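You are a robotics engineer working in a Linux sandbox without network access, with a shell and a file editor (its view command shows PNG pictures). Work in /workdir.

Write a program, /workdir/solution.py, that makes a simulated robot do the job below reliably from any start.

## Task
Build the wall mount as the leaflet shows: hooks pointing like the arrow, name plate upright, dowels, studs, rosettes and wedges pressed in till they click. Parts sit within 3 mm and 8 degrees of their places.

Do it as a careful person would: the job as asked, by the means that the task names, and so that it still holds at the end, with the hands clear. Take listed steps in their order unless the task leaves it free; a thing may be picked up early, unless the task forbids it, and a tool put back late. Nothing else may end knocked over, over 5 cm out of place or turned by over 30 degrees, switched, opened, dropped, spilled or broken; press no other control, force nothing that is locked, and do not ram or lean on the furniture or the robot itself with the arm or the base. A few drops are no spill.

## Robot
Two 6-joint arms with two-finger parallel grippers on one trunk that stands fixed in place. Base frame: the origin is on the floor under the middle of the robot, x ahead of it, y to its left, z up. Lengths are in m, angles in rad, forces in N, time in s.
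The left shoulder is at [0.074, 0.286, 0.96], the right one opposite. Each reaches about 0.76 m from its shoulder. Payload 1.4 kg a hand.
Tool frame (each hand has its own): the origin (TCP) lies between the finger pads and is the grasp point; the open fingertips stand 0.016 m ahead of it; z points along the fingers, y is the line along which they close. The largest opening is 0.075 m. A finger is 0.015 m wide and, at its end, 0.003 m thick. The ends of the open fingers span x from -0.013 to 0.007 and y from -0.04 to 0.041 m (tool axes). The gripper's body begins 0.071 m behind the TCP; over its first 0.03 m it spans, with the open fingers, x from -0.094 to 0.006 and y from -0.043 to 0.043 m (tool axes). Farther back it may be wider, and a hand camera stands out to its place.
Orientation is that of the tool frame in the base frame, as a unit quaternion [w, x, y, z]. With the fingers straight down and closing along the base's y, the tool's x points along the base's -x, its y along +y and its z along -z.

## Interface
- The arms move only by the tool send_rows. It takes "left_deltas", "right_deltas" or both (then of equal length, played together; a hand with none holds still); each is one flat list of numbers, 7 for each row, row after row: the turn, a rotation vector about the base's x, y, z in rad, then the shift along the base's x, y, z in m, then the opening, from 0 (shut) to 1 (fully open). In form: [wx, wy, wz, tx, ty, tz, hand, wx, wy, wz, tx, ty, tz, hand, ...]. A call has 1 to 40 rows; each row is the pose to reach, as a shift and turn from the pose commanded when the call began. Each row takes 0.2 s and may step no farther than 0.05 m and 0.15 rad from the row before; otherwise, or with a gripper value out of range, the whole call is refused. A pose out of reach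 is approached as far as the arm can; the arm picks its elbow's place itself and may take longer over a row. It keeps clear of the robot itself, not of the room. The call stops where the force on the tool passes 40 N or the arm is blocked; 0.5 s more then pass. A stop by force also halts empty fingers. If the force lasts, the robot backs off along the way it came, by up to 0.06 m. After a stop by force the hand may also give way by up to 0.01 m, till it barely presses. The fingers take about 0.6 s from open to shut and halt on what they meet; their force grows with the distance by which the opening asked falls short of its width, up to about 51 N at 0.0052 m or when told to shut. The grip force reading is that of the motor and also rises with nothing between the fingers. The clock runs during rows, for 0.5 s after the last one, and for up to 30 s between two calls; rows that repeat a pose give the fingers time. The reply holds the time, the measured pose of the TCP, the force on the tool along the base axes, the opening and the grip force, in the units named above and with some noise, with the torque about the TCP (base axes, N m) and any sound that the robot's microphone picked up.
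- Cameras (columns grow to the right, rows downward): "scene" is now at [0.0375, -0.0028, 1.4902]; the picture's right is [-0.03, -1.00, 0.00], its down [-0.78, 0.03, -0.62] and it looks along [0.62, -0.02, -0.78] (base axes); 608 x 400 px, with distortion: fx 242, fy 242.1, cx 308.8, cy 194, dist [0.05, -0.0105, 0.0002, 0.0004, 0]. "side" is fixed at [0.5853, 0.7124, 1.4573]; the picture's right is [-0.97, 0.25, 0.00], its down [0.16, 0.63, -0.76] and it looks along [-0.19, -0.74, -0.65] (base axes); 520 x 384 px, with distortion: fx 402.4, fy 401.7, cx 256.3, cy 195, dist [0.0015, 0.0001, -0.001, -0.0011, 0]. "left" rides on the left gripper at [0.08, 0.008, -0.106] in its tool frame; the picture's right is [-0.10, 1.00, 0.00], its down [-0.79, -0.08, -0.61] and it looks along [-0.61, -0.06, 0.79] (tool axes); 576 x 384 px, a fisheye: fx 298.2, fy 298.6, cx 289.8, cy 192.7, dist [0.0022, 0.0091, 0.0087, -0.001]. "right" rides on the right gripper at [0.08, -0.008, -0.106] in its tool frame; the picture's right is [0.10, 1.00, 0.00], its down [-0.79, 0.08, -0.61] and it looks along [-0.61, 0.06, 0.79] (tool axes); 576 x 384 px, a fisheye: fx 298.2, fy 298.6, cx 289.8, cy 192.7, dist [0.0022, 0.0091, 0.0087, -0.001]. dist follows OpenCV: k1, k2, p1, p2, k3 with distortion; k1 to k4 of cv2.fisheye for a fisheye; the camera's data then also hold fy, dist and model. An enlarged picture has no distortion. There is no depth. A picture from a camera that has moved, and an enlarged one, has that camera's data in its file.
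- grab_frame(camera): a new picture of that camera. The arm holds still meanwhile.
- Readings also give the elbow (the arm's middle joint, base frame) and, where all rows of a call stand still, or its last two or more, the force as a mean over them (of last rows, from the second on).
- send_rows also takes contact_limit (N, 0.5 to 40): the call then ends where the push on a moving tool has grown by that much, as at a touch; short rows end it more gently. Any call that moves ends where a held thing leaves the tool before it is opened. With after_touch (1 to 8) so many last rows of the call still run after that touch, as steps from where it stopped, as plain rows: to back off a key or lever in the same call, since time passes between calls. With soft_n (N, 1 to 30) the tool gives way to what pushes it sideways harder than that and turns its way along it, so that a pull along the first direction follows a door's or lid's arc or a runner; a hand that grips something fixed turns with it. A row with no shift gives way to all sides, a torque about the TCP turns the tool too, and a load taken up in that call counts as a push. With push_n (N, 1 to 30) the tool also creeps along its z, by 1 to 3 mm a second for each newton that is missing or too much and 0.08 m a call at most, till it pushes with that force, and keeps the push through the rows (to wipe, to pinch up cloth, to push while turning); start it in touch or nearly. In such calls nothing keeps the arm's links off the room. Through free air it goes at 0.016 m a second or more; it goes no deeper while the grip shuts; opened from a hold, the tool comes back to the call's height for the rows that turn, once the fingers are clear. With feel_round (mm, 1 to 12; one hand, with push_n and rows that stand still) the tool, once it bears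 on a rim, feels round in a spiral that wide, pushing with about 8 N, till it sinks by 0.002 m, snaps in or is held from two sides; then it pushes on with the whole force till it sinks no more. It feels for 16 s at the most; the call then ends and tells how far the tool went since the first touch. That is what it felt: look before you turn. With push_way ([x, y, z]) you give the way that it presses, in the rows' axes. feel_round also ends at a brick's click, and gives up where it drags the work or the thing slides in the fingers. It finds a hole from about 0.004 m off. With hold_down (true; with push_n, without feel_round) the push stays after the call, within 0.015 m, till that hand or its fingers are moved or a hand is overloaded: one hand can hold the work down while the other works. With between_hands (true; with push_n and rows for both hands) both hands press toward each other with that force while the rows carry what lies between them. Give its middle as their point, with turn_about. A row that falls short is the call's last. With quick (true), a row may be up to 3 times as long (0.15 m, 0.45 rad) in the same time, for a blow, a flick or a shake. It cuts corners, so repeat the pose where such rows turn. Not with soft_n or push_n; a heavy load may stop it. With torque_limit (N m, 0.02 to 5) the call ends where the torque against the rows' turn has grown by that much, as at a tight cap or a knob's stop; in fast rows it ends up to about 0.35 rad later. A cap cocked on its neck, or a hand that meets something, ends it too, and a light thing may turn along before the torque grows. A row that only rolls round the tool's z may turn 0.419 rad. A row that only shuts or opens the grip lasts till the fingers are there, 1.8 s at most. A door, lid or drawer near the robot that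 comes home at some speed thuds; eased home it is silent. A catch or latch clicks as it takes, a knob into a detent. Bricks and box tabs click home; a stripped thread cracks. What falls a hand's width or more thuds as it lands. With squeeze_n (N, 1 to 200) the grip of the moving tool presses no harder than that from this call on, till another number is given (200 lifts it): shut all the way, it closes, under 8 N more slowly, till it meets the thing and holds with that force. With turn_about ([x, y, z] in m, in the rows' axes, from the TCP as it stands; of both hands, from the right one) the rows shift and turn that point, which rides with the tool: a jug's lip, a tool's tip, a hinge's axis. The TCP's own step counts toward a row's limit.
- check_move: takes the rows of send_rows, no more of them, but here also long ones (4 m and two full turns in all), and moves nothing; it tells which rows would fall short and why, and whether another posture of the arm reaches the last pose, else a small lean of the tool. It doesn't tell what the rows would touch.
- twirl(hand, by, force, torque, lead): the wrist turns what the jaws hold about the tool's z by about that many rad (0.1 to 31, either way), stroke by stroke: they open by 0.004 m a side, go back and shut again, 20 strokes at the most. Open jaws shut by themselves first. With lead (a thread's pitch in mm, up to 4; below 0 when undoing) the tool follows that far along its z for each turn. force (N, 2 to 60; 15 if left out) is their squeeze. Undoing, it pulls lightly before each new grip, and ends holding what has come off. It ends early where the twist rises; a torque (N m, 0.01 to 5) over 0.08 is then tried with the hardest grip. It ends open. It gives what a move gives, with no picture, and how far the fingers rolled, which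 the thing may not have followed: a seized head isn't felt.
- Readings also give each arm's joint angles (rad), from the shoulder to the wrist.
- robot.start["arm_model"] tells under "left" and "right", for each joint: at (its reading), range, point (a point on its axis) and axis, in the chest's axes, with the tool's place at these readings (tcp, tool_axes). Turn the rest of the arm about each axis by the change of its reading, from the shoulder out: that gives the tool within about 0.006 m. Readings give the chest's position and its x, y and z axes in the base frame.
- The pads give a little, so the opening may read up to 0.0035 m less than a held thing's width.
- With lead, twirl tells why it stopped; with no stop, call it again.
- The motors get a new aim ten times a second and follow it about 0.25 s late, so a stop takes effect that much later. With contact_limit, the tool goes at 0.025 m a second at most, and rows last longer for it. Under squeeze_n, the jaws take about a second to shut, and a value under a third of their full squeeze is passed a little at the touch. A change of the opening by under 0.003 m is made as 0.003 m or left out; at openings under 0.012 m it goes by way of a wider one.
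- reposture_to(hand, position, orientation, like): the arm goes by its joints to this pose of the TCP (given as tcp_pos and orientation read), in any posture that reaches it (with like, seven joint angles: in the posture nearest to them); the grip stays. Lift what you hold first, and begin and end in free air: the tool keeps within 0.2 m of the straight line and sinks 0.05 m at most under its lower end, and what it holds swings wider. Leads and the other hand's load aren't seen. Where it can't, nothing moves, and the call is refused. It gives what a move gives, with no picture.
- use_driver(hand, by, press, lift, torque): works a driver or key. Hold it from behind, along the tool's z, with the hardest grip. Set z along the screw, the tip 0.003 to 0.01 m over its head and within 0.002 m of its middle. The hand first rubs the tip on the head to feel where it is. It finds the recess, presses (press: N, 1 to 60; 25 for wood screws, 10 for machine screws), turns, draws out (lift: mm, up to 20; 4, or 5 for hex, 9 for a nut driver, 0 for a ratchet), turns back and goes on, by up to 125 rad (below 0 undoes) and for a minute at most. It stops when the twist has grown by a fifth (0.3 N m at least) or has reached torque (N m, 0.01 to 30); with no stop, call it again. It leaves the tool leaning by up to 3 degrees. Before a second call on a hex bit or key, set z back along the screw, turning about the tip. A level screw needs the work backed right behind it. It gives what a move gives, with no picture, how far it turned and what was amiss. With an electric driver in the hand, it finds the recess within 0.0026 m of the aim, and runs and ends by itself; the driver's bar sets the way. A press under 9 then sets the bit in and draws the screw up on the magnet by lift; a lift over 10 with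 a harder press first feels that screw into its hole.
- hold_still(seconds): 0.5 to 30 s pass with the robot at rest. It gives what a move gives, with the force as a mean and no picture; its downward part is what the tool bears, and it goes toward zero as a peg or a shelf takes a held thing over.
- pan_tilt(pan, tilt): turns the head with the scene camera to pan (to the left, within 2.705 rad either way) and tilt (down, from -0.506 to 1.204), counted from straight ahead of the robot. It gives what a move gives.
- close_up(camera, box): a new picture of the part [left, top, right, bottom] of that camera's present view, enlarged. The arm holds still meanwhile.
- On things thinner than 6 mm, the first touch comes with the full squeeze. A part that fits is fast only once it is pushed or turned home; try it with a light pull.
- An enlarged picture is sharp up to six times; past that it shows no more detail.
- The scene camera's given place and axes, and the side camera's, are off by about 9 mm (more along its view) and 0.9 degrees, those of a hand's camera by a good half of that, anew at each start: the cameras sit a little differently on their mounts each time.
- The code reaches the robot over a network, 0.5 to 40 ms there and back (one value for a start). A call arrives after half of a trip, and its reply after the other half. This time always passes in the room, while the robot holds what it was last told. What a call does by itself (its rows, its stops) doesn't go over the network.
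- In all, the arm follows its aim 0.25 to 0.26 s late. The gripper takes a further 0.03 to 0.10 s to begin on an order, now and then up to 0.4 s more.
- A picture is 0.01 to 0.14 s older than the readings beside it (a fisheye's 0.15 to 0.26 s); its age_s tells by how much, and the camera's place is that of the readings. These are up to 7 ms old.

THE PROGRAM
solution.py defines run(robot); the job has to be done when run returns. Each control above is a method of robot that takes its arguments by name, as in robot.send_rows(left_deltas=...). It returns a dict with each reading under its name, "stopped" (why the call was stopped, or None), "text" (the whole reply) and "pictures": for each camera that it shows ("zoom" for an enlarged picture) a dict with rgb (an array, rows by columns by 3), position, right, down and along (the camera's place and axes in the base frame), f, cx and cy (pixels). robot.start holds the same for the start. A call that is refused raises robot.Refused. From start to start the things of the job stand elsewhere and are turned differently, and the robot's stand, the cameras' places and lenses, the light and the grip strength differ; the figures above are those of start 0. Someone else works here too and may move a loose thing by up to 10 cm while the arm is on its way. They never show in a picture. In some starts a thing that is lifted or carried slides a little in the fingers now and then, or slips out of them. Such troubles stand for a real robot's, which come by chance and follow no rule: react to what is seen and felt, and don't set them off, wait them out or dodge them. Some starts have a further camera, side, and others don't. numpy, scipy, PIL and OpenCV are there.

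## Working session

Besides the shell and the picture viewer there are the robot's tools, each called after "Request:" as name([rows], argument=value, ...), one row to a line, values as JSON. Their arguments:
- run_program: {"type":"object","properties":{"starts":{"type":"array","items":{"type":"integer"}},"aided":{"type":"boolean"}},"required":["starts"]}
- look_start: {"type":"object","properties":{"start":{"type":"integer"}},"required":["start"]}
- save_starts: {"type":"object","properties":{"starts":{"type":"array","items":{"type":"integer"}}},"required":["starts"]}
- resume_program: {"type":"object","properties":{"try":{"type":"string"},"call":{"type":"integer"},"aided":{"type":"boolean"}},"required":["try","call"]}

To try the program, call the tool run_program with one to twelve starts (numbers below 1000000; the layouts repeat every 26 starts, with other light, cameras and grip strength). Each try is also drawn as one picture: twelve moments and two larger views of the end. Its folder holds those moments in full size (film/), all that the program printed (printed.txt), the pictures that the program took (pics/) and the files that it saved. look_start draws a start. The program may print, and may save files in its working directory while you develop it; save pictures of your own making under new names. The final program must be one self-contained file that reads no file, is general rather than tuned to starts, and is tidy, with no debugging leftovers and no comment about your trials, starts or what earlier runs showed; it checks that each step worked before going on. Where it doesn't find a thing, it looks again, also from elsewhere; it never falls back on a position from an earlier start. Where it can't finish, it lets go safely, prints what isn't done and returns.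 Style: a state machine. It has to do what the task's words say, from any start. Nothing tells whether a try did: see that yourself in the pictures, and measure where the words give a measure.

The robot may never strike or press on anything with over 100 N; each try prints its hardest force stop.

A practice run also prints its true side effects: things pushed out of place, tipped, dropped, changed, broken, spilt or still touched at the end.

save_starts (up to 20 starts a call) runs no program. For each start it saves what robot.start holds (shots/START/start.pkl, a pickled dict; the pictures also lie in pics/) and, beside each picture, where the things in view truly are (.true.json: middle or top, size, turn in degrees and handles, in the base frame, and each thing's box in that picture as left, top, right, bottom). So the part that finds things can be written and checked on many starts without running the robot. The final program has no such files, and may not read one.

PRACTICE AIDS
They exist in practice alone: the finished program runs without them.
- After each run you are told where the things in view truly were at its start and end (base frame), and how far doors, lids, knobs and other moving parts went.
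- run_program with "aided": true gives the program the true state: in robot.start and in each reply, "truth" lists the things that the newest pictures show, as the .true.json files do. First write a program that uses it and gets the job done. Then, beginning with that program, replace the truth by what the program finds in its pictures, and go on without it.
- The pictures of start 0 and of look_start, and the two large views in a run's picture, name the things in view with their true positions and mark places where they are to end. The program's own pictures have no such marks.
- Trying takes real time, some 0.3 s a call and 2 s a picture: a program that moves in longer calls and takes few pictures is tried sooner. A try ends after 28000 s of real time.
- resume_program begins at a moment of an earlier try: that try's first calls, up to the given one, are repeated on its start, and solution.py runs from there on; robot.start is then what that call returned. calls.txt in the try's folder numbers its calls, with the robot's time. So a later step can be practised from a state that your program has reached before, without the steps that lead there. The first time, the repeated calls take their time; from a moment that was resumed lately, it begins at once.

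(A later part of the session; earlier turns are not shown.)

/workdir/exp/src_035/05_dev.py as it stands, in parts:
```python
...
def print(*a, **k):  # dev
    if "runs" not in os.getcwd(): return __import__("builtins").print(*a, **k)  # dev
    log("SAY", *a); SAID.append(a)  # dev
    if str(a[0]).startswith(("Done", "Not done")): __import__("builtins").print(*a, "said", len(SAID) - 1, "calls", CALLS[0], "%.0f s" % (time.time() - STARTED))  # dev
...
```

View /workdir/v/a.png

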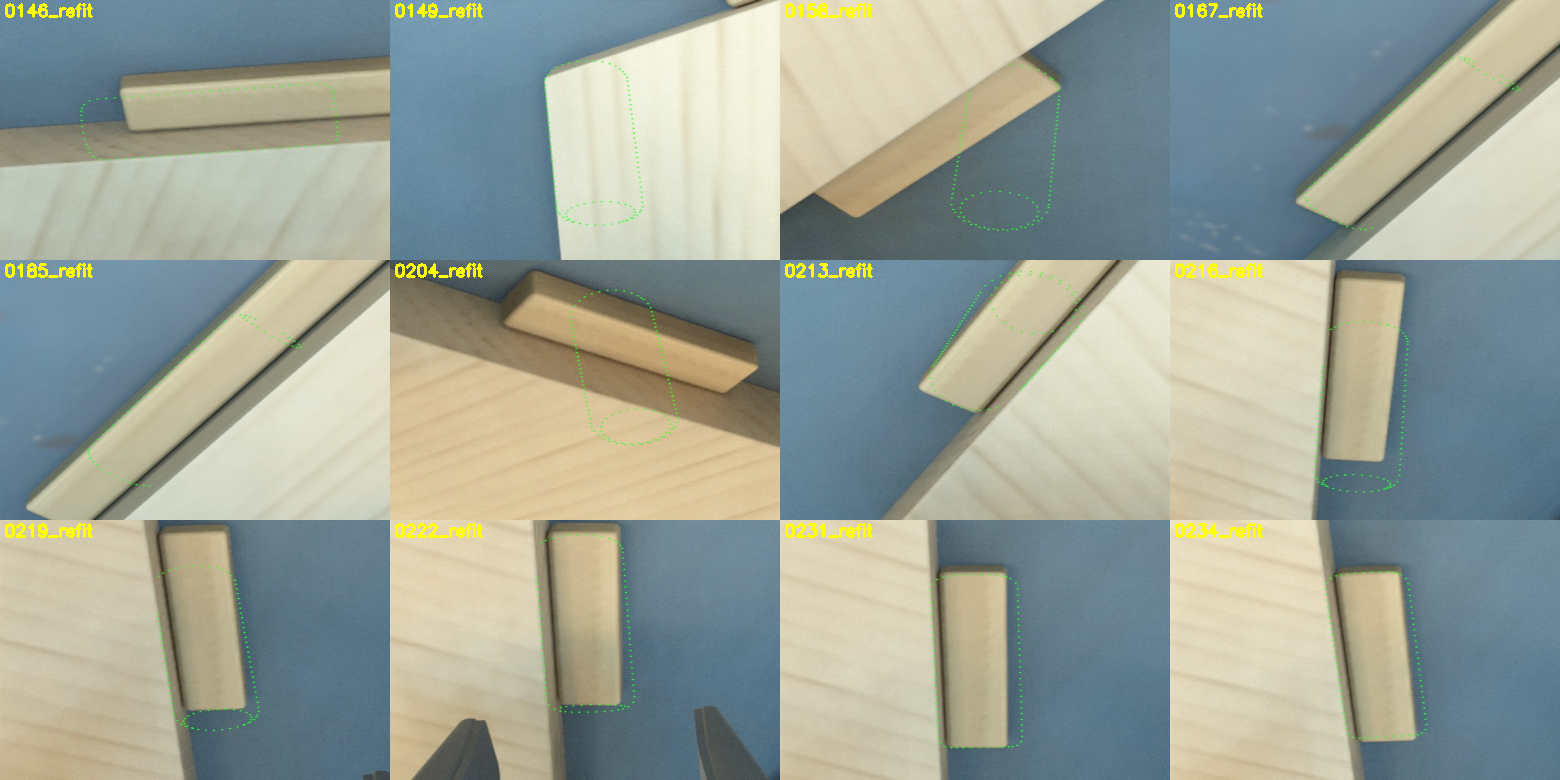

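```bash
cd /workdir; cat src/55_finding.py; sed -n 1,40p src/40_tray.py
```

```text
# ---------------------------------------------------------------- finding the parts

# Tones are log(red / green), log(blue / green) and log(green) under white light: their means and spreads.
TONES = {name: np.array(tone, np.float32) for name, tone in {
    "mat": ((-0.79, 0.72, -1.57), (0.12, 0.12, 0.45)), "table": ((-0.3, 0.37, -0.9), (0.08, 0.07, 0.45)),
    "board": ((0.03, -0.08, -0.05), (0.07, 0.12, 0.2)), "wood": ((0.0, -0.1, -1.2), (0.16, 0.22, 0.8)),
    "pale": ((-0.12, 0.04, -0.9), (0.17, 0.13, 0.9)), "walnut": ((0.2, 0.05, -2.5), (0.17, 0.15, 0.6)),
    "slate": ((-0.1, 0.3, -2.4), (0.16, 0.16, 0.55)), "brass": ((0.25, -0.95, -1.7), (0.22, 0.4, 1.0)),
    "red": ((1.3, -0.15, -3.0), (0.35, 0.25, 0.7))}.items()}
GROUNDS = ("table", "mat", "board", "wood")
COLOURS = ("pale", "walnut", "slate", "brass", "red")
WAYS = 8
LETTERS = "MY PROPS"
Guess = namedtuple("Guess", "score pose")


def best_first(guesses):
    return sorted(guesses, key=lambda guess: -guess.score)


def tone_match(tones, mean, spread):
    """The log-likelihood of each tone."""
    return -0.5 * (((tones - mean) / spread) ** 2).sum(-1) - np.log(spread).sum()


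class Evidence:
    """What a view straight down tells at each spot: how likely each colour of part is, which edges run there, and
    whether it has changed since an earlier view from the same place."""
    GRAIN = 1.2 * MM

    def __init__(self, view, covers, earlier=None):
        self.view = view
        self.zoom = view.eye[2] / view.focal[0] / self.GRAIN
        small = cv2.resize(view.light, None, fx=self.zoom, fy=self.zoom, interpolation=cv2.INTER_AREA)
        light = np.log(small + 0.004)
        tones = np.stack([light[..., 0] - light[..., 1], light[..., 2] - light[..., 1], light[..., 1]], -1)
        self.shown = cv2.erode((small.max(2) > 0).astype(np.uint8), np.ones((5, 5), np.uint8)) > 0
        for shape, T in covers:
            self.shown &= ~self.covered(shape, T)
        self.ground = self.grounds()
        plain = int(((self.ground == 1) & self.shown).sum() > 2000)
        tones -= np.median(tones[(self.ground == plain) & self.shown], axis=0) - TONES[GROUNDS[plain]][0]
        usual = np.max([self.ground_match(tones, k) for k in range(len(GROUNDS))], axis=0)
        matches = {colour: tone_match(tones, *TONES[colour]) for colour in COLOURS}
        self.likely = {}
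        for colour in COLOURS:
            rival = np.max([usual] + [matches[c] for c in COLOURS if c != colour], axis=0)
            self.likely[colour] = sum(share * np.tanh((matches[colour] - np.maximum(other, -4)) / 3)
                                      for share, other in ((0.65, usual), (0.35, rival)))
        self.likely["slate"] = np.maximum(self.likely["slate"], self.likely["brass"])
        self.light = np.log(small + 0.03)
        self.steps = self.edge_strengths(self.light)
        self.changed = np.zeros(self.shown.shape, np.float32) if earlier is None else self.changes(earlier)
        table, arrow = np.zeros((2, *self.shown.shape), np.uint8)
        self.paint(table, box_corners(TABLE_TOP[:2], (-TABLE_TOP[2], TABLE_TOP[2]), [TABLE]), 1)
        self.paint(arrow, np.c_[ARROW, np.full(3, BOARD)], 1)
        self.free = {kind: self.shown & (table > 0) for kind in KINDS}
        self.take_out(arrow > 0, flat=True)

    def changes(self, earlier):
        step = cv2.GaussianBlur(self.light - earlier, (0, 0), 0.8)
        drift = median_filter(step[::8, ::8], (15, 15, 1))
        step = np.linalg.norm(step - cv2.resize(drift, step.shape[1::-1]), axis=2)
        return np.tanh(step / (3 * np.median(step) + 0.03) - 1)

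    def take_out(self, spots, flat):
        """Notes that a known thing shows at these spots. If it is dark and flat, a small part may yet lie on it."""
        for kind, free in self.free.items():
            if not flat or kind in (BATTEN, PLATE):
                free &= ~spots
            elif kind.colour in ("walnut", "brass"):
                free &= ~spots | (self.changed > 0)

    def pixels(self, points):
        return (self.view.project(points) + 0.5) * self.zoom - 0.5

    def paint(self, canvas, corners, value):
        hull = cv2.convexHull((np.clip(self.pixels(corners), -4000, 4000) * 8).round().astype(np.int32))
        cv2.fillConvexPoly(canvas, hull, value, shift=3)

    def grounds(self):
        """Which of GROUNDS each spot shows where no part stands."""
        ground = np.zeros(self.shown.shape, np.uint8)
        self.paint(ground, TRAY.solids[0].corners, 1)
        for solid in TRAY.solids[1:]:
            self.paint(ground, solid.corners, 3)
        for solid in TRAY.solids[1:]:
            self.paint(ground, solid.corners[solid.corners[:, 2] > MM], 2)
        for mouth in TRAY.mouths:
            self.paint(ground, mouth, 3)
        return ground

    def ground_match(self, tones, index):
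        """How well each tone suits one of GROUNDS, whose tint is taken from the spots around."""
        mean, spread = TONES[GROUNDS[index]]
        region = (self.ground == index) & self.shown
        few = tones[::4, ::4]
        local = np.broadcast_to(mean, few.shape)
        for width in (2.5, 1.5):
            weight = (region[::4, ::4] * np.exp(-0.5 * (((few - local) / spread / width) ** 2).sum(-1)))[..., None]
            sums = cv2.GaussianBlur(np.dstack([few * weight, weight]).astype(np.float32), (0, 0), 12)
            local = (sums[..., :3] + 0.003 * mean) / (sums[..., 3:] + 0.003)
        local = cv2.resize(local, region.shape[::-1])
        shade = np.clip(tones[..., 2] - local[..., 2], -0.6, 0)
        local[..., 2] += shade
        near = cv2.dilate(region.astype(np.uint8), np.ones((3, 3), np.uint8)) > 0
        return np.where(near, tone_match(tones, local, spread * np.float32((1, 1, 0.6))) + 2 * shade, -20)

    @staticmethod
    def edge_strengths(light):
        right, down = (cv2.Sobel(light, cv2.CV_32F, *way, scale=1 / 8) for way in ((1, 0), (0, 1)))
        xx, xy, yy = (right * right).sum(2), (right * down).sum(2), (down * down).sum(2)
        steps = []
        for angle in np.arange(WAYS) * np.pi / WAYS:
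            c, s = np.float32(np.cos(angle)), np.float32(np.sin(angle))
            across = c * c * xx + 2 * c * s * xy + s * s * yy
            beside = np.zeros((3, 3), np.uint8)
            beside[1 + round(s), 1 + round(c)] = beside[1 - round(s), 1 - round(c)] = 1
            ridge = (across >= cv2.dilate(across, beside)) * across / (across + 3 * (xx + yy - across) + 0.07 ** 2)
            near = cv2.dilate(ridge, None)
            steps.append(np.max([ridge, 0.85 * near, 0.4 * cv2.dilate(near, None)], axis=0))
        return np.array(steps)

    def covered(self, shape, T):
        """The spots that a thing covers."""
        covered = np.zeros(self.shown.shape, np.uint8)
        for solid in shape.solids:
            self.paint(covered, apply(T, solid.corners), 1)
        return cv2.dilate(covered, None) > 0

    def newly_likely(self, kind):
        return np.clip(self.likely[kind.colour] + np.where(self.changed > 0, 0.9, 0.4) * self.changed, -1, 1)

    def spots(self, kind, count):
        """Points of the mat's plane over which the kind's colour shows most."""
        width = kind.shape.size / 5 / self.GRAIN
        amount, edges = (cv2.GaussianBlur(layer * self.free[kind], (0, 0), width)
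                         for layer in (np.maximum(self.newly_likely(kind), 0), self.steps.max(0)))
        amount *= np.minimum(edges / 0.3, 1)
        found = []
        for _ in range(count):
            _, most, _, (column, row) = cv2.minMaxLoc(amount)
            if most < 0.08:
                break
            cv2.circle(amount, (column, row), int(width * 2.5), 0, -1)
            offset = ((np.array([column, row]) + 0.5) / self.zoom - 0.5 - self.view.middle) * self.zoom * self.GRAIN
            found.append(np.r_[self.view.eye[:2] - offset[::-1], 0])
        return found

    def stencil(self, kind, T, others=()):
        """Points on the edges of a part, within it and around it, with the layer that tests each and its weight."""
        line = outline(self.view, kind.shape, T, others)
        every = slice(None, None, len(line.points) // 70 + 1)
        points, out, contour = line.points[every], line.out[every], line.contour[every]
        across = self.pixels(points + out * 1e-4) - self.pixels(points)
        ways = np.round(np.arctan2(across[:, 1], across[:, 0]) / np.pi * WAYS).astype(int) % WAYS
        groups = [(points, ways, 1.0), ((points - out * 2.4 * MM)[contour], WAYS, 0.45),
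                  (0.4 * points[contour][::2] + 0.6 * apply(T, kind.shape.middle), WAYS, 0.25),
                  ((points + out * 2.8 * MM)[contour], WAYS + 1, 0.5)]
        return (np.vstack([p for p, _, _ in groups]), np.concatenate([np.broadcast_to(k, len(p)) for p, k, _ in groups]),
                np.concatenate([np.full(len(p), weight / (len(p) + 3)) for p, _, weight in groups]))

    def layers(self, kind, new=False):
        """The layers that test a stencil; a new part is expected where the view has changed."""
        likely = self.likely[kind.colour]
        inside = self.newly_likely(kind) if new else likely
        return np.concatenate([self.steps - 0.3, [inside, -np.maximum(likely, 0)]]) * self.free[kind]

    def scores(self, layers, stencil, shifts):
        """How well a stencil fits, for each pair of these shifts along x and along y."""
        points, layer, weight = stencil
        _, rows, columns = layers.shape
        moves = -np.outer(self.view.eye[2] / (self.view.eye[2] - points[:, 2]), shifts) / self.GRAIN
        column, row = (np.clip(start[:, None] + moves + 0.5, 0, size - 1).astype(np.int32)
                       for start, size in zip(self.pixels(points).T, (columns, rows)))
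        index = ((layer[:, None] * rows + row) * columns)[:, :, None] + column[:, None, :]
        return np.tensordot(weight.astype(np.float32), layers.take(index), 1)

    def best_shift(self, kind, layers, T, shifts):
        """The score and the pose of the best shift of this pose."""
        scores = self.scores(layers, self.stencil(kind, T), shifts)
        i, j = np.unravel_index(scores.argmax(), scores.shape)
        return Guess(scores[i, j], shifted(T, (shifts[i], shifts[j], 0)))

    def guesses(self, kind, rests, layers, spot, level):
        """Near a spot, for each of these ways to rest: the best pose, and the best that faces elsewhere."""
        size, eye = kind.shape.size, self.view.eye
        step = max(self.GRAIN, size / 40)
        spread = np.array([cv2.dilate(layer, None, iterations=int(step / self.GRAIN / 2)) for layer in layers])
        found = []
        for rest in rests:
            height = level + apply(rest.pose, kind.shape.middle)[2]
            x, y, _ = spot + (eye - spot) * height / eye[2]
            yaws = np.linspace(0, rest.period, int(rest.period * size / step / 7) + 1, endpoint=False)
            rough = best_first(self.best_shift(kind, spread, flat_pose(x, y, level, yaw) @ rest.pose,
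                                               np.arange(-16, 17) * step) for yaw in yaws)
            elsewhere = [guess for guess in rough if apart(guess.pose, rough[0].pose)[1] > 2] if rest.period > 4 else []
            turns = np.linspace(-0.6, 0.6, 5) * rest.period / len(yaws) if rest.period else [0]
            for _, T in rough[:1] + elsewhere[:1]:
                poses = [nudged(T, np.r_[0, 0, 0, 0, 0, turn], apply(T, kind.shape.middle)) for turn in turns]
                found += best_first(self.best_shift(kind, layers, U, np.linspace(-2, 2, 13) * step) for U in poses)[:1]
        return best_first(found)


def read_label(view, T):
    """The name plate's pose, turned as its label shows or face down if there is none; and how clearly that is told."""
    if FAKE[0]: return (T if T[2, 2] < 0 else T @ pose(EZ * 9 * MM, rotation(EY * np.pi))), 1.0  # dev
    letters = np.zeros((60, 400), np.uint8)
    cv2.putText(letters, LETTERS, (0, 50), cv2.FONT_HERSHEY_TRIPLEX, 2, 255, 4)
    x, y, wide, high = cv2.boundingRect(letters)
    letters = np.pad(cv2.resize(letters[y:y + high, x:x + wide], (148, 20), interpolation=cv2.INTER_AREA), 6)
    letters = cv2.GaussianBlur(letters.astype(np.float32), (0, 0), 2)
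    if T[2, 2] < 0:
        T = T @ pose(EZ * 9 * MM, rotation(EY * np.pi))
    spots = box_corners(np.arange(24, -25, -1) * MM / 4, np.arange(85, -86, -1) * MM / 4, [9 * MM])
    label = sample(view.blurred(0.5), view.project(apply(T, spots))).reshape(49, 171, 3)
    rim = sample(view.blurred(0.5), view.project(apply(T, box_corners((-0.009, 0.009), (-0.034, 0.034), [9 * MM]))))
    if np.percentile(label[..., 0], 80) < 2 * np.median(rim[:, 0]):
        return T @ pose(EZ * 9 * MM, rotation(EY * np.pi)), 1.0
    upright, turned = (cv2.matchTemplate(-label[::way, ::way, 1], letters, cv2.TM_CCOEFF_NORMED).max()
                       for way in (1, -1))
    return T @ flat_pose(0, 0, 0, 0 if upright > turned else np.pi), abs(upright - turned)


def likely_moves(shift, rise, tilt, turn):
    return np.diag([shift, shift, rise, tilt, tilt, turn])


def footings(kind, T, eye, relief):
    """The poses that look like T from the eye and in which the part stands on something."""
    ray = apply(T, kind.shape.middle) - eye
    lowest = apply(T, kind.shape.corners)[:, 2].min()
    poses = shifted(T, np.outer(np.arange(TABLE - MM, 40 * MM, 0.5 * MM) - lowest, ray / ray[2]))
    miss = np.abs(relief.clearance(apply(poses, kind.shape.skin)))
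    dips = (miss < 2 * MM) & (miss <= np.r_[miss[1:], 1]) & (miss < np.r_[1, miss[:-1]])
    return poses[dips][:3]


def nearest_footing(kind, T, eye, relief):
    return min([*footings(kind, T, eye, relief)] or [T], key=lambda U: apart(U, T)[0])


def overhang(kind, T, relief):
    """How far the part's middle lies beyond the points on which it stands."""
    points = apply(T, kind.shape.skin)
    heights = points[:, 2] - relief.at(points)
    touching = cv2.convexHull(points[heights < heights.min() + 2 * MM, :2].astype(np.float32))
    return max(0.0, -cv2.pointPolygonTest(touching, tuple(apply(T, kind.shape.middle)[:2]), True))


def looks_the_same(part, T):
    far, turn = apart(alike(part.kind, T), part.pose)
    return ((far < 5 * MM) & (turn < 20 * DEG)).any()


class Finder:
    """Finds and checks parts in a view straight down. The doubts are parts that a closer look did not bear out;
    the places are those in which a part may be found besides its seats."""

    def __init__(self, view, known, covers, doubts=(), earlier=None, places=()):
        self.view, self.doubts, self.places, self.evidence = view, doubts, places, Evidence(view, covers, earlier)
        self.covers = [(TRAY, np.eye(4)), *covers]
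        self.parts = []
        for part in known:
            self.accept(part)

    def accept(self, part):
        self.parts.append(part)
        self.evidence.take_out(self.evidence.covered(part.kind.shape, part.pose), part.kind in (BATTEN, PLATE))

    def hiding(self, kind, T):
        """The things that may hide a part at this pose."""
        middle = apply(T, kind.shape.middle)
        return self.covers + shapes_of(part for part in self.parts if np.linalg.norm(part.middle - middle) < 0.2)

    def share_shown(self, kind, T):
        points = outline(self.view, kind.shape, T, self.hiding(kind, T)).points
        shown = sample(self.evidence.shown.astype(np.uint8), self.evidence.pixels(points)).sum()
        return shown / len(kind.shape.seen_from(apply(inverse(T), self.view.eye)))

    def confirm(self, part):
        """How well the view bears a part out where it was last seen; None if that spot is hidden."""
        if self.share_shown(part.kind, part.pose) < 0.45:
            return None
        return self.rate(part.kind, part.pose, self.evidence.layers(part.kind)).merit

    def unchanged(self, part):
        """Whether the view shows the same as the earlier one where the part is."""
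        return sample(self.evidence.changed, self.evidence.pixels(part.skin)).mean() < -0.2

    def rate(self, kind, T, layers, relief=None):
        """The part fitted to the picture from this pose on, with its merit; with a relief, it is stood on that."""
        others = self.hiding(kind, T)
        moves, doubt = likely_moves(0.5 * MM, 1e-5, 1 * DEG, 2 * DEG), 0.0
        if relief is not None:
            uneven = overhang(kind, T, relief) > 2 * MM or np.ptp(relief.at(apply(T, kind.shape.skin))) > 5 * MM
            moves = likely_moves(3 * MM, 1e-5, (8 if uneven and abs(T[2, 2]) < 0.99 else 0.3) * DEG, 8 * DEG)
        T, support = fit_pose([self.view], kind.shape, T, moves, others, (3 * MM, 1.5 * MM))
        if relief is not None:
            T = nearest_footing(kind, T, self.view.eye, relief)
            doubt = abs(relief.clearance(apply(T, kind.shape.skin))) * 30 + overhang(kind, T, relief) * 20
            doubt = min(doubt, 0.3) + (0.1 if T[2, 2] > 0.99 else 0.2)
        score = self.evidence.scores(layers, self.evidence.stencil(kind, T, others), np.zeros(1))[0, 0]
        doubt += 0.2 * sum(other.kind is kind and looks_the_same(other, T) for other in self.doubts)
        shown = min(1.0, 1.6 * self.share_shown(kind, T))
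        return Part(kind, T, (score + support.mean()) * shown - 0.3 - doubt)

    def best_near(self, kind, rests, spot, layers, relief):
        level = np.median(BARE_TRAY.at(spot + box_corners(*[np.linspace(-0.02, 0.02, 5)] * 2, [0])))
        guesses = self.evidence.guesses(kind, rests, layers, spot, level)
        rated = [self.rate(kind, U, layers, relief) for score, T in guesses if score > max(0, guesses[0].score - 0.3)
                 for U in [*footings(kind, T, self.view.eye, relief)] or [T]]
        seats = [*kind.seats, *(place.pose for place in self.places if place.kind is kind)]
        rated += [self.rate(kind, T, layers) for T in seats if np.linalg.norm(T[:3, 3] - spot) < 0.05]
        best = max(rated, key=lambda part: part.merit, default=Part(kind, np.eye(4), -1))
        if kind is PLATE and abs(best.pose[2, 2]) > 0.7:
            best.pose, clear = read_label(self.view, best.pose)
            log("label", clear)  # dev
        return best

    def find(self, kind, count, least, hints=()):
        """Takes up to so many further parts of a kind into self.parts; it looks at the hinted points in any case."""
        relief, eye = BARE_TRAY.plus(shapes_of(self.parts)).grown(-1), self.view.eye
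        hints = [eye + (hint - eye) * eye[2] / (eye[2] - hint[2]) for hint in hints]
        tried = []
        for _ in range(count):
            layers = self.evidence.layers(kind, new=True)
            for spot in hints + self.evidence.spots(kind, count + 6):
                if any(part.merit > 0.85 for _, part in tried):
                    break
                if all(np.linalg.norm(spot - other) > kind.shape.size / 5 for other, _ in tried):
                    tried.append((spot, self.best_near(kind, kind.rests, spot, layers, relief)))
            tried.sort(key=lambda entry: -entry[1].merit)
            found = [part for _, part in tried]
            if found and found[0].merit < 0.75:
                found += [self.best_near(kind, kind.leans, spot, layers, relief) for spot, _ in tried[:2]]
            best = max(found, key=lambda part: part.merit, default=None)
            log("   ", kind.name, [round(float(p.merit), 2) for p in found])  # dev
            if best is None or best.merit < least:
                return
            self.accept(best)
            hints = []
            tried = [(spot, part) for spot, part in tried if np.linalg.norm(part.middle - best.middle) > kind.shape.size]
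# ---------------------------------------------------------------- the tray
# The work frame lies on the mat under the middle of the board, with x along the arrow.

TABLE = -11 * MM
BOARD = 19 * MM
MAT = (-0.2, 0.12, 0.42)
TABLE_TOP = (-0.24, 0.3, 0.61)
WALL = -0.635
ARROW = np.array([(52, -22.7), (84.6, 0), (52, 22.7)]) * MM
DOWEL_HOLES = [(x, y) for x in (0.079, -0.079) for y in (0.075, -0.075)]
STUD_HOLES = [(0, 0.031), (0, -0.031)]
ROSETTE_HOLES = [(0, 0.135), (0, -0.135)]
HOOK_FRAMES = [(x, y) for x in (0.015, -0.115) for y in (0.315, 0.38)]
DOWEL_RACK = [(-0.145 + 0.07 * k, -0.312) for k in range(4)]
WEDGE_RACK = [(-0.145 + 0.07 * k, -0.378) for k in range(4)]
STUD_HOLDERS = [(-0.158, 0.09), (-0.158, -0.09)]
ROSETTE_HOLDERS = [(-0.158, 0.155), (-0.158, -0.155)]


def make_tray(from_above):
    """The tray with the edges that show well from above, or with those that show from the side."""
    tray, edges = Shape(4 * MM), {"top_only": from_above, "bright": int(from_above)}

    def block(x, y, length, width, height, T=np.eye(4)):
        tray.add_prism(rectangle(x, y, length * MM, width * MM), 0, height * MM, T, **edges)

    tray.add_prism(rectangle((MAT[0] + MAT[1]) / 2, 0, MAT[1] - MAT[0], 2 * MAT[2]), TABLE, 0, top_only=True)
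    corners = np.array([(-95, -150), (0, -190), (95, -150), (95, 150), (0, 190), (-95, 150)]) * MM
    tray.add_prism(corners, 0, BOARD, **edges)
    tray.add_rim(ARROW, BOARD)
    for a, b in zip(corners, np.roll(corners, -1, 0)):
        edge = flat_pose(*(a + b) / 2, 0, np.arctan2(*(b - a)[::-1]))
        block(0, -5.7 * MM, 79.2 if a[0] == b[0] else 35, 9.2, 7.6, edge)
    for places, diameter in ((DOWEL_HOLES + ROSETTE_HOLES, 12.65), (STUD_HOLES, 6.6)):
        for x, y in places:
            tray.add_hole(x, y, BOARD, diameter * MM)
    for places, side, height, diameter in ((ROSETTE_HOLDERS, 35.6, 13, 14.1), (STUD_HOLDERS, 23.6, 20, 8)):
        for x, y in places:
            block(x, y, side, side, height)
            tray.add_hole(x, y, height * MM, diameter * MM)
```

```bash
cd /workdir; grep -n -E "^found|^    (dowel|rosette|stud|hook|wedge|batten|plate) \[" runs/035_start48/log.txt | head -30 | cut -c1-200; ls runs/035_start48/dbg | grep stock; grep -n -E "^found dowel|^    dowel \[" runs/033_start22/log.txt | head; python3 -c "
import cv2,glob
f=sorted(glob.glob('/workdir/runs/035_start48/dbg/*stock*'))[0]
im=cv2.imread(f);print(im.shape);cv2.imwrite('/workdir/v/a.png',im)"
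```

```text
17:    batten [1.12]
18:    batten [1.19]
19:    hook [1.19]
20:    hook [0.95]
21:    hook [1.24]
22:    hook [0.68, 0.67, 0.35, 0.29, 0.25, 0.21, 0.03, -0.09, -0.12, -0.32, -0.07, -0.26]
24:    plate [1.26]
25:    wedge [1.38]
26:    wedge [1.45]
27:    wedge [1.53]
28:    wedge [1.58]
29:    rosette [1.45]
30:    rosette [1.11]
31:    stud [1.15]
32:    stud [0.93]
33:    dowel [0.98]
34:    dowel [0.92]
35:    dowel [0.83, 0.83, 0.72, 0.67, 0.61, 0.54, 0.37, 0.22, 0.07, 0.01]
36:    dowel [0.83, 0.72, 0.67, 0.61, 0.54, 0.37, 0.36, 0.22, 0.07, 0.01]
37:found batten 1.121 [ -20.1 -244.8    7.3] [-0.   -0.01  1.  ] 0.016
38:found batten 1.186 [-20.1 245.    7.3] [-0.  0.  1.] -0.054
39:found hook 1.191 [-76.7 345.2  35. ] [ 0. -0.  1.] -172.586
40:found hook 0.947 [115.6 383.   35. ] [-0.  0.  1.] 73.692
41:found hook 1.243 [-172.   368.3   35. ] [-0.  0.  1.] -132.081
42:found hook 0.679 [-21.6 350.3  35. ] [ 0. -0.  1.] 171.742
43:found plate 1.26 [-182.8  -30.9    4.6] [-0.  0.  1.] -15.891
44:found wedge 1.377 [  65.1 -378.2   18. ] [ 0.01 -0.    1.  ] 0.686
45:found wedge 1.451 [  -4.9 -378.2   18. ] [0.01 0.   1.  ] 0.178
46:found wedge 1.531 [ -74.9 -378.2   18. ] [ 0.01 -0.    1.  ] 0.498
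47:found wedge 1.583 [-145.  -378.2   18. ] [ 0.01 -0.    1.  ] 0.436
0011_stock.jpg
0146_stock.jpg
0149_stock.jpg
0155_stock.jpg
0158_stock.jpg
0164_stock.jpg
0201_stock.jpg
0204_stock.jpg
0210_stock.jpg
0274_stock.jpg
33:    dowel [1.11]
34:    dowel [1.13]
35:    dowel [1.1]
36:    dowel [1.09]
52:found dowel 1.115 [-195.2 -263.8   17. ] [-0. -0.  1.] 0.05
53:found dowel 1.132 [-133.1 -236.    17. ] [-0.  0.  1.] 0.062
54:found dowel 1.099 [ 131.  -233.1    6. ] [-0. -0.  1.] 0.032
55:found dowel 1.094 [-169.1 -356.    17. ] [-0.  0.  1.] 0.071
(928, 2064, 3)
```

View /workdir/v/a.png

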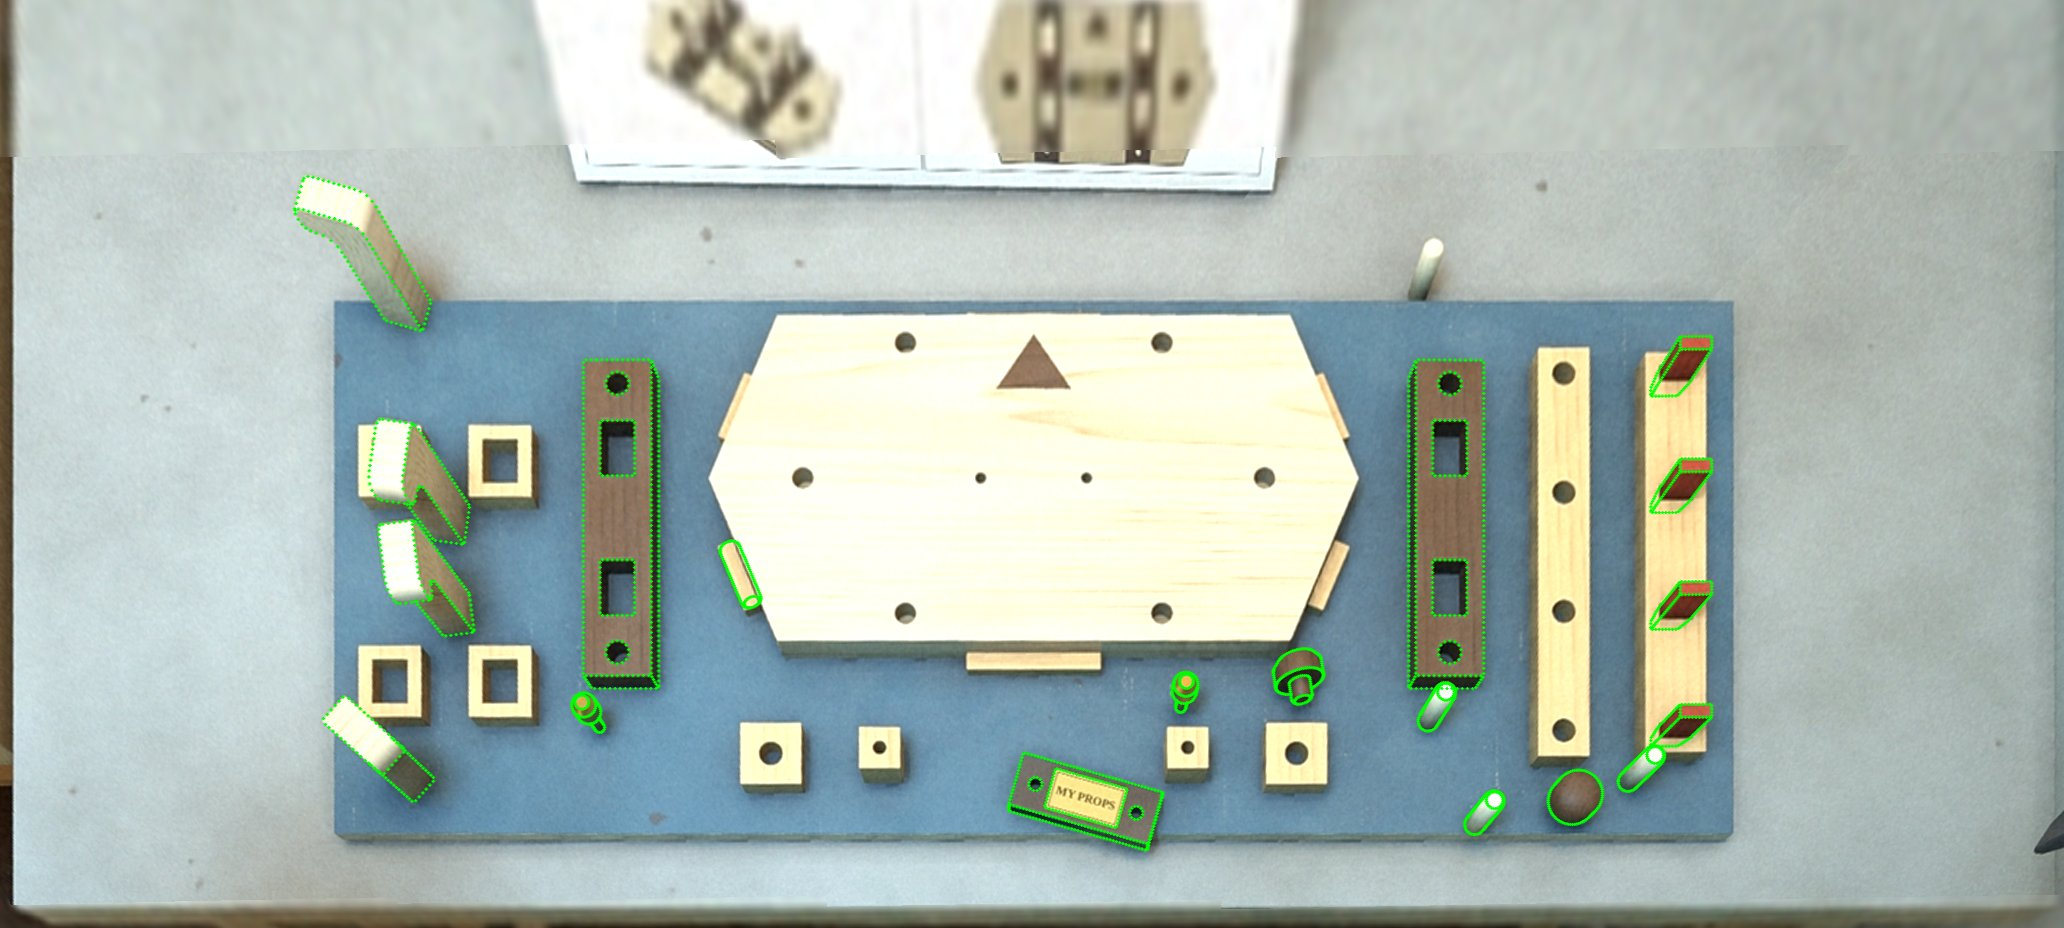

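```bash
cd /workdir; cat src/30_views.py; sed -n 1,130p src/20_shapes.py
```

```text
# ---------------------------------------------------------------- pictures

Outline = namedtuple("Outline", "points out contour bright")
LINEAR = (np.arange(256, dtype=np.float32) / 255) ** 2.2


class View:
    """A picture with its lens; self.pose is the camera's pose in whichever frame the caller works in."""

    def __init__(self, picture):
        self.rgb = picture["rgb"]
        self.size = np.array(self.rgb.shape[1::-1])
        self.focal = np.array([picture["f"], picture.get("fy", picture["f"])])
        self.middle = np.array([picture["cx"], picture["cy"]]) - 0.5
        self.fisheye = picture.get("model") == "fisheye"
        self.bend = np.asarray(picture.get("dist", np.zeros(5)), float)
        axes = np.column_stack([picture[k] for k in ("right", "down", "along")])
        self.told = pose(picture["position"], Rotation.from_matrix(axes).as_matrix())
        self.pose = self.told.copy()
        self.blurs = {}
        self.faint = 0.15
        self.shot, self.picture = CALLS[0], {k: v for k, v in picture.items() if k != "rgb"}  # dev

    @property
    def eye(self):
        return self.pose[:3, 3]

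    def project(self, points, camera=None):
        camera = self.pose if camera is None else camera
        v = (np.asarray(points) - camera[:3, 3]) @ camera[:3, :3]
        k = self.bend
        if self.fisheye:
            off = np.maximum(np.hypot(v[..., 0], v[..., 1]), 1e-12)
            angle = np.minimum(np.arctan2(off, v[..., 2]), 1.5)
            s = angle * angle
            flat = v[..., :2] * (angle * (1 + s * (k[0] + s * (k[1] + s * (k[2] + s * k[3])))) / off)[..., None]
        else:
            flat = v[..., :2] / np.maximum(v[..., 2:], 1e-4)
            if k.any():
                s = np.minimum((flat * flat).sum(-1, keepdims=True), 3)
                flat = flat * (1 + s * (k[0] + s * k[1]))
        return flat * self.focal + self.middle

    def scale_at(self, point):
        """Pixels to the metre at a point's distance."""
        ray = point - self.eye
        return self.focal[0] / (np.linalg.norm(ray) if self.fisheye else ray @ self.pose[:3, 2])

    def holds(self, pixels, border=3):
        return ((pixels > border) & (pixels < self.size - 1 - border)).all(-1)

    def light(self):
        """The picture in linear light, brightened if it is dark."""
        light = LINEAR[self.rgb]
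        return light / np.float32(np.clip(np.percentile(light[::5, ::5], 97) / 0.7, 0.25, 1))

    def blurred(self, sigma):
        if sigma not in self.blurs:
            self.blurs[sigma] = cv2.GaussianBlur(self.light, (0, 0), sigma)
        return self.blurs[sigma]


def sample(image, pixels):
    """The image at the given pixel places, interpolated."""
    flat = np.asarray(pixels, np.float32).reshape(-1, 2)
    padded = np.vstack([flat, np.zeros((-len(flat) % 256 + 256, 2), np.float32)]).reshape(-1, 256, 2)
    values = cv2.remap(image, padded, None, cv2.INTER_LINEAR, borderMode=cv2.BORDER_REPLICATE)
    return values.reshape((-1,) + image.shape[2:])[:len(flat)].reshape(np.shape(pixels)[:-1] + image.shape[2:])


def painted(view, shape, T, canvas=None, value=1):
    """A picture that holds the value wherever the shape covers the view."""
    canvas = np.zeros(view.rgb.shape[:2], np.uint8) if canvas is None else canvas
    for solid in shape.solids:
        pixels = np.clip(view.project(apply(T, solid.corners)), -5000, 5000)
        cv2.fillConvexPoly(canvas, cv2.convexHull((pixels * 8).round().astype(np.int32)), value, shift=3)
    return canvas


def mosaic(views, xs, ys, grain=0.6 * MM):
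    """Joins views that share one eye into a view straight down, over these ranges of the plane z = 0."""
    eye = views[0].eye
    x, y = np.meshgrid(np.arange(xs[1], xs[0], -grain), np.arange(ys[1], ys[0], -grain), indexing="ij")
    spots = np.stack([x, y, np.zeros_like(x)], -1)[::8, ::8]
    rgb, depth = np.zeros((len(spots) * 8 - 8, spots.shape[1] * 8 - 8, 3), np.uint8), 0
    grid = np.stack(np.meshgrid(np.arange(rgb.shape[1]), np.arange(rgb.shape[0])), -1).astype(np.float32) / 8
    for view in views:
        pixels = cv2.remap(view.project(spots).astype(np.float32), grid, None, cv2.INTER_LINEAR)
        inside = np.minimum(pixels, view.size - 1 - pixels).min(-1) * view.focal[0] ** 3
        piece = cv2.remap(view.rgb, pixels, None, cv2.INTER_CUBIC)
        shared = (np.minimum(inside, depth) > 0)[::6, ::6]
        shared &= piece[::6, ::6, 1] > 10
        gain = np.median(rgb[::6, ::6][shared] / (piece[::6, ::6][shared] + 0.5), axis=0) if shared.any() else 1
        rgb[inside > depth] = np.minimum(piece[inside > depth] * gain, 255)
        depth = np.maximum(depth, inside)
    return View({"rgb": rgb, "f": eye[2] / grain, "cx": (ys[1] - eye[1]) / grain + 0.5,
                 "cy": (xs[1] - eye[0]) / grain + 0.5, "position": eye, "right": -EY, "down": -EX, "along": -EZ})


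def outline(view, shape, T, others=(), grow=0.5 * MM):
    """The edges of a shape at pose T that the view shows past the other (shape, pose) pairs."""
    seen = shape.seen_from(apply(inverse(T), view.eye))
    points, out = apply(T, seen[:, :3]), seen[:, 3:6] @ T[:3, :3].T
    keep = view.holds(view.project(points))
    for other, place in others:
        back = inverse(place)
        keep[keep] = ~other.hides(apply(back, view.eye), apply(back, points[keep]), grow)
    return Outline(points[keep], out[keep], seen[keep, 6] > 0, seen[keep, 7])


def share_shown(view, shape, T, others):
    """The share of a shape's edges that the view shows past the others."""
    return len(outline(view, shape, T, others).points) / len(shape.seen_from(apply(inverse(T), view.eye)))


class EdgeMatch:
    """For each point of an outline, the steps in the picture that lie across it within some pixels."""

    def __init__(self, view, line, reach):
        self.view, self.line, self.reach = view, line, reach
        self.pixels = view.project(line.points)
        rays = unit(line.points - view.eye)
        along = unit(view.project(line.points + np.cross(rays, line.out) * 1e-4) - self.pixels)
        across = np.c_[-along[:, 1], along[:, 0]]
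        outward = view.project(line.points + line.out * 1e-4) - self.pixels
        self.across = across * np.where((across * outward).sum(1) < 0, -1, 1)[:, None]
        stride = max(1, round(reach / 8))
        count = int(np.ceil(reach / stride)) + 2
        offsets = np.arange(-count, count + 1) * stride
        places = (self.pixels[:, None, None] + self.across[:, None, None] * offsets[:, None, None]
                  + along[:, None, None] * np.array([-1.0, 0, 1])[:, None] * stride)
        colours = sample(view.blurred(0.6 * stride), places).mean(2)
        slope = colours[:, 2:] - colours[:, :-2]
        size = np.linalg.norm(slope, axis=2)
        before, here, after = size[:, :-2], size[:, 1:-1], size[:, 2:]
        peak = (here > before) & (here >= after)
        peak &= line.bright[:, None] * slope[:, 1:-1, :2].sum(2) <= 0
        self.places = offsets[2:-2] + stride * np.where(
            peak, 0.5 * (before - after) / np.minimum(before - 2 * here + after, -1e-6), 0)
        contrast = here / (np.linalg.norm(colours[:, 2:-2], axis=2) + 0.02)
        self.strength = np.where(peak, contrast ** 2 / (contrast ** 2 + view.faint ** 2), 0)

    def offsets(self, pixels):
        return ((pixels - self.pixels) * self.across).sum(1)

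    def nearest(self, offsets, spread):
        """The best step for each point that now lies at these offsets, and how much it counts."""
        weight = self.strength / (1 + ((self.places - offsets[:, None]) / (spread * self.reach)) ** 2) ** 2
        rows, best = np.arange(len(weight)), weight.argmax(1)
        return self.places[rows, best], weight[rows, best]


def fit_edges(matches, locate, prior, spreads, start=None):
    """Finds the parameters for which locate(match, parameters) puts the outlines on their steps.

    prior holds the parameters' standard deviations; spreads are the tolerances of the rounds, as shares of
    the reach. Returns the parameters, their information and each point's support.
    """
    x = np.zeros(len(prior)) if start is None else start.copy()
    base = [m.offsets(locate(m, x)) for m in matches]
    slopes = np.vstack([np.column_stack([(m.offsets(locate(m, x + step)) - b) / step.sum()
                                         for step in np.diag(prior * 0.01)]) for m, b in zip(matches, base)])
    reaches = np.concatenate([np.full(len(m.pixels), m.reach) for m in matches])
    for spread in spreads:
        offsets = [m.offsets(locate(m, x)) for m in matches]
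        aims, weights = map(np.concatenate, zip(*[m.nearest(o, spread) for m, o in zip(matches, offsets)]))
        trust = weights / (spread * reaches) ** 2
        information = slopes.T @ (slopes * trust[:, None])
        pull = slopes.T @ (trust * (aims - np.concatenate(offsets)))
        x = x + np.linalg.solve(information + np.diag(prior ** -2.0), pull - x / prior ** 2)
    return x, information, weights


def locate_camera(views, shape, others=(), reaches=(8, 3), shift=0.02, turn=0.1):
    """Corrects the common pose of some views by a shape that stands at the origin."""
    start = views[0].pose
    prior = np.repeat([shift, turn], 3)
    x = np.zeros(6)
    for reach in reaches:
        lines = [outline(view, shape, np.eye(4), others, 1.5 * MM) for view in views]
        if min(len(line.points) for line in lines) < 8:
            return np.zeros((6, 6)), np.zeros(1)
        matches = [EdgeMatch(view, line, reach) for view, line in zip(views, lines)]
        x, information, weights = fit_edges(
            matches, lambda m, step: m.view.project(m.line.points, nudged(start, step)), prior,
            np.geomspace(0.8, max(0.9 / reach, 0.25), 6), x)
        for view in views:
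            view.pose = nudged(start, x)
    return information, weights


def fit_pose(views, shape, T, freedom, others=(), reaches=(4 * MM, 1.5 * MM), swell=1e-6):
    """Moves a shape onto its edges in the views. The rows of freedom are the shifts and turns that it is likely to need;
    swell is how much larger or smaller it may seem all round. Returns the pose and the edges' support."""
    x, weights = np.zeros(len(freedom) + 1), np.zeros(1)
    pivot = apply(T, shape.middle)

    def locate(match, step):
        points = apply(nudged(T, step[1:] @ freedom, pivot) @ back, match.line.points)
        return match.view.project(points + match.line.out * match.line.contour[:, None] * step[0] * swell)

    for reach in reaches:
        now = nudged(T, x[1:] @ freedom, pivot)
        pixels = [max(2.0, reach * view.scale_at(pivot)) for view in views]
        lines = [outline(view, shape, now, others) for view in views]
        matches = [EdgeMatch(view, line, p) for view, line, p in zip(views, lines, pixels) if len(line.points) >= 8]
        if not matches:
            return T, np.zeros(1)
        back = inverse(now)
        x, _, weights = fit_edges(matches, locate, np.ones(len(x)), np.geomspace(0.8, 0.35, 5), x)
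    return nudged(T, x[1:] @ freedom, pivot), weights


def search(score, spread, rounds=8, count=150):
    """The parameters with the best score, by drawing samples and narrowing in on the best of them."""
    random = np.random.default_rng(0)
    mean, covariance = np.zeros(len(spread)), np.diag(spread ** 2)
    for _ in range(rounds):
        tries = random.multivariate_normal(mean, covariance, count, method="cholesky")
        scores = np.array([score(x) - 0.01 * ((x / spread) ** 2).sum() for x in tries])
        best = tries[np.argsort(-scores)[:count // 8]]
        mean, covariance = best.mean(0), 0.7 * np.cov(best.T) + 0.15 * covariance
    return mean, score(mean)
# ---------------------------------------------------------------- shapes

class Solid:
    """A convex piece, for lines of sight and for collisions."""

    def __init__(self, corners):
        hull = ConvexHull(corners)
        self.corners = np.asarray(corners)[hull.vertices]
        self.planes = np.unique(hull.equations.round(6), axis=0)
        self.centre = (self.corners.min(0) + self.corners.max(0)) / 2
        self.radius = np.linalg.norm(self.corners - self.centre, axis=1).max()

    def skin(self, spacing):
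        """Points that cover the surface."""
        seams, faces = [], []
        for a, b, c in self.corners[ConvexHull(self.corners).simplices]:
            count = int(np.linalg.norm([a - b, b - c, c - a], axis=1).max() / spacing * 2) + 1
            u, v = np.triu_indices(count + 1)
            points = a + np.outer(u / count, b - a) + np.outer(1 - v / count, c - a)
            seams.append(points[(u == 0) | (v == count) | (u == v)])
            faces.append(points)
        points = np.vstack([self.corners, *seams, *faces])
        return points[np.unique((points / spacing).round(), axis=0, return_index=True)[1]]

    def covers(self, points, inset):
        """Whether any of the points lies over or under this upright piece, that far in from its sides."""
        sides = self.planes[np.abs(self.planes[:, 2]) < 0.5]
        return (points @ sides[:, :3].T + sides[:, 3] < -inset).all(1).any()

    def hides(self, eye, points, grow):
        """Which of the points lie behind this piece, seen from the eye."""
        rays = points - eye
        share = np.clip(rays @ (self.centre - eye) / (rays * rays).sum(1), 0, 1)
        near = np.linalg.norm(eye + share[:, None] * rays - self.centre, axis=1) < self.radius + 2 * max(grow, 0)
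        hidden = np.zeros(len(points), bool)
        if near.any():
            outside = self.planes[:, :3] @ eye + self.planes[:, 3] - grow
            rate = rays[near] @ self.planes[:, :3].T
            cut = -outside / np.where(np.abs(rate) < 1e-12, 1e-12, rate)
            enter = np.where(rate < 0, cut, 0).max(1, initial=0)
            leave = np.where(rate >= 0, cut, 1).min(1, initial=1)
            hidden[near] = enter < leave
        return hidden


class Shape:
    """A rigid thing: convex pieces, the mouths of its holes, points on its edges, and rings of its turned surfaces.

    An edge sample holds its place, its direction, the normals of the two faces that meet there,
    whether it shows only as a contour, and whether the first face is known to be the brighter.
    All edges are rounded with one radius.
    """

    def __init__(self, spacing, rounding=0.0):
        self.spacing, self.rounding = spacing, rounding
        self.solids = []
        self.mouths = []
        self.edges = np.zeros((0, 14))
        self.rings = np.zeros((0, 4))

    def corners(self):
        return np.vstack([solid.corners for solid in self.solids])

    def middle(self):
        return (self.corners.min(0) + self.corners.max(0)) / 2

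    def size(self):
        return np.linalg.norm(np.ptp(self.corners, axis=0))

    def skin(self):
        points = np.vstack([solid.skin(self.spacing + MM) for solid in self.solids])
        for mouth in self.mouths:
            points = points[~((points > mouth.min(0)) & (points < mouth.max(0)))[:, :2].all(1)]
        return np.vstack([points, self.edges[:, :3]]) if self.mouths else points

    def add_edge(self, a, b, first, second, smooth=False, bright=0):
        count = max(1, round(np.linalg.norm(b - a) / self.spacing + 0.01))
        points = a + (np.arange(count)[:, None] + 0.5) / count * (b - a)
        rest = np.r_[unit(b - a), first, second, smooth, bright]
        self.edges = np.vstack([self.edges, np.c_[points, np.tile(rest, (count, 1))]])

    def add_circle(self, centre, radius, first, second, smooth=False, bright=0):
        """A circular edge; the faces' normals are given as (radial, axial)."""
        count = max(12, round(2 * np.pi * radius / self.spacing))
        angle = np.arange(count) * 2 * np.pi / count
        radial = np.c_[np.cos(angle), np.sin(angle), np.zeros(count)]
        ways = [np.cross(EZ, radial), radial * first[0] + EZ * first[1], radial * second[0] + EZ * second[1]]
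        self.edges = np.vstack([self.edges, np.column_stack(
            [centre + radial * radius, *ways, np.full(count, smooth), np.full(count, bright)])])

    def add_hole(self, x, y, z, diameter):
        self.add_circle(np.array([x, y, z]), diameter / 2, (0, 1), (-1, 0), bright=1)
        self.mouths.append(drum(x, y, diameter / 2, [z]))

    def add_slot(self, corners, z):
        self.add_rim(corners, z, bright=0)
        self.mouths.append(np.c_[corners, np.full(len(corners), z)])

    def add_rim(self, corners, z, bright=1):
        """The border of a recess or a mark in a top face; corners run anticlockwise."""
        corners = np.c_[corners, np.full(len(corners), z)]
        for a, b in zip(corners, np.roll(corners, -1, 0)):
            self.add_edge(a, b, EZ, np.cross(EZ, unit(b - a)), bright=bright)

    def add_prism(self, corners, low, high, T=np.eye(4), pieces=None, top_only=False, bright=0):
        """An anticlockwise polygon raised from low to high; pieces lists its convex parts' corners."""
        corners = np.asarray(corners, float)
        top, foot = (apply(T, np.c_[corners, np.full(len(corners), z)]) for z in (high, low))
        up = T[:3, 2]
        sides = np.cross(unit(np.roll(top, -1, 0) - top), up)
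        for i, side in enumerate(sides):
            j = (i + 1) % len(corners)
            self.add_edge(top[i], top[j], up, side, bright=bright)
            if not top_only:
                self.add_edge(foot[i], foot[j], -up, side)
                self.add_edge(foot[j], top[j], side, sides[j], smooth=side @ sides[j] > 0.8)
        for piece in [range(len(corners))] if pieces is None else pieces:
            self.solids.append(Solid(np.vstack([top[list(piece)], foot[list(piece)]])))

    def add_frame(self, outer, inner, height):
        """Four walls between two rectangles."""
        self.add_prism(outer, 0, height, pieces=[], top_only=True, bright=1)
        self.add_rim(inner, height)
        for i in range(4):
            wall = (outer[i - 1], outer[i], inner[i], inner[i - 1])
            self.solids.append(Solid([(x, y, z) for x, y in wall for z in (0, height)]))
```

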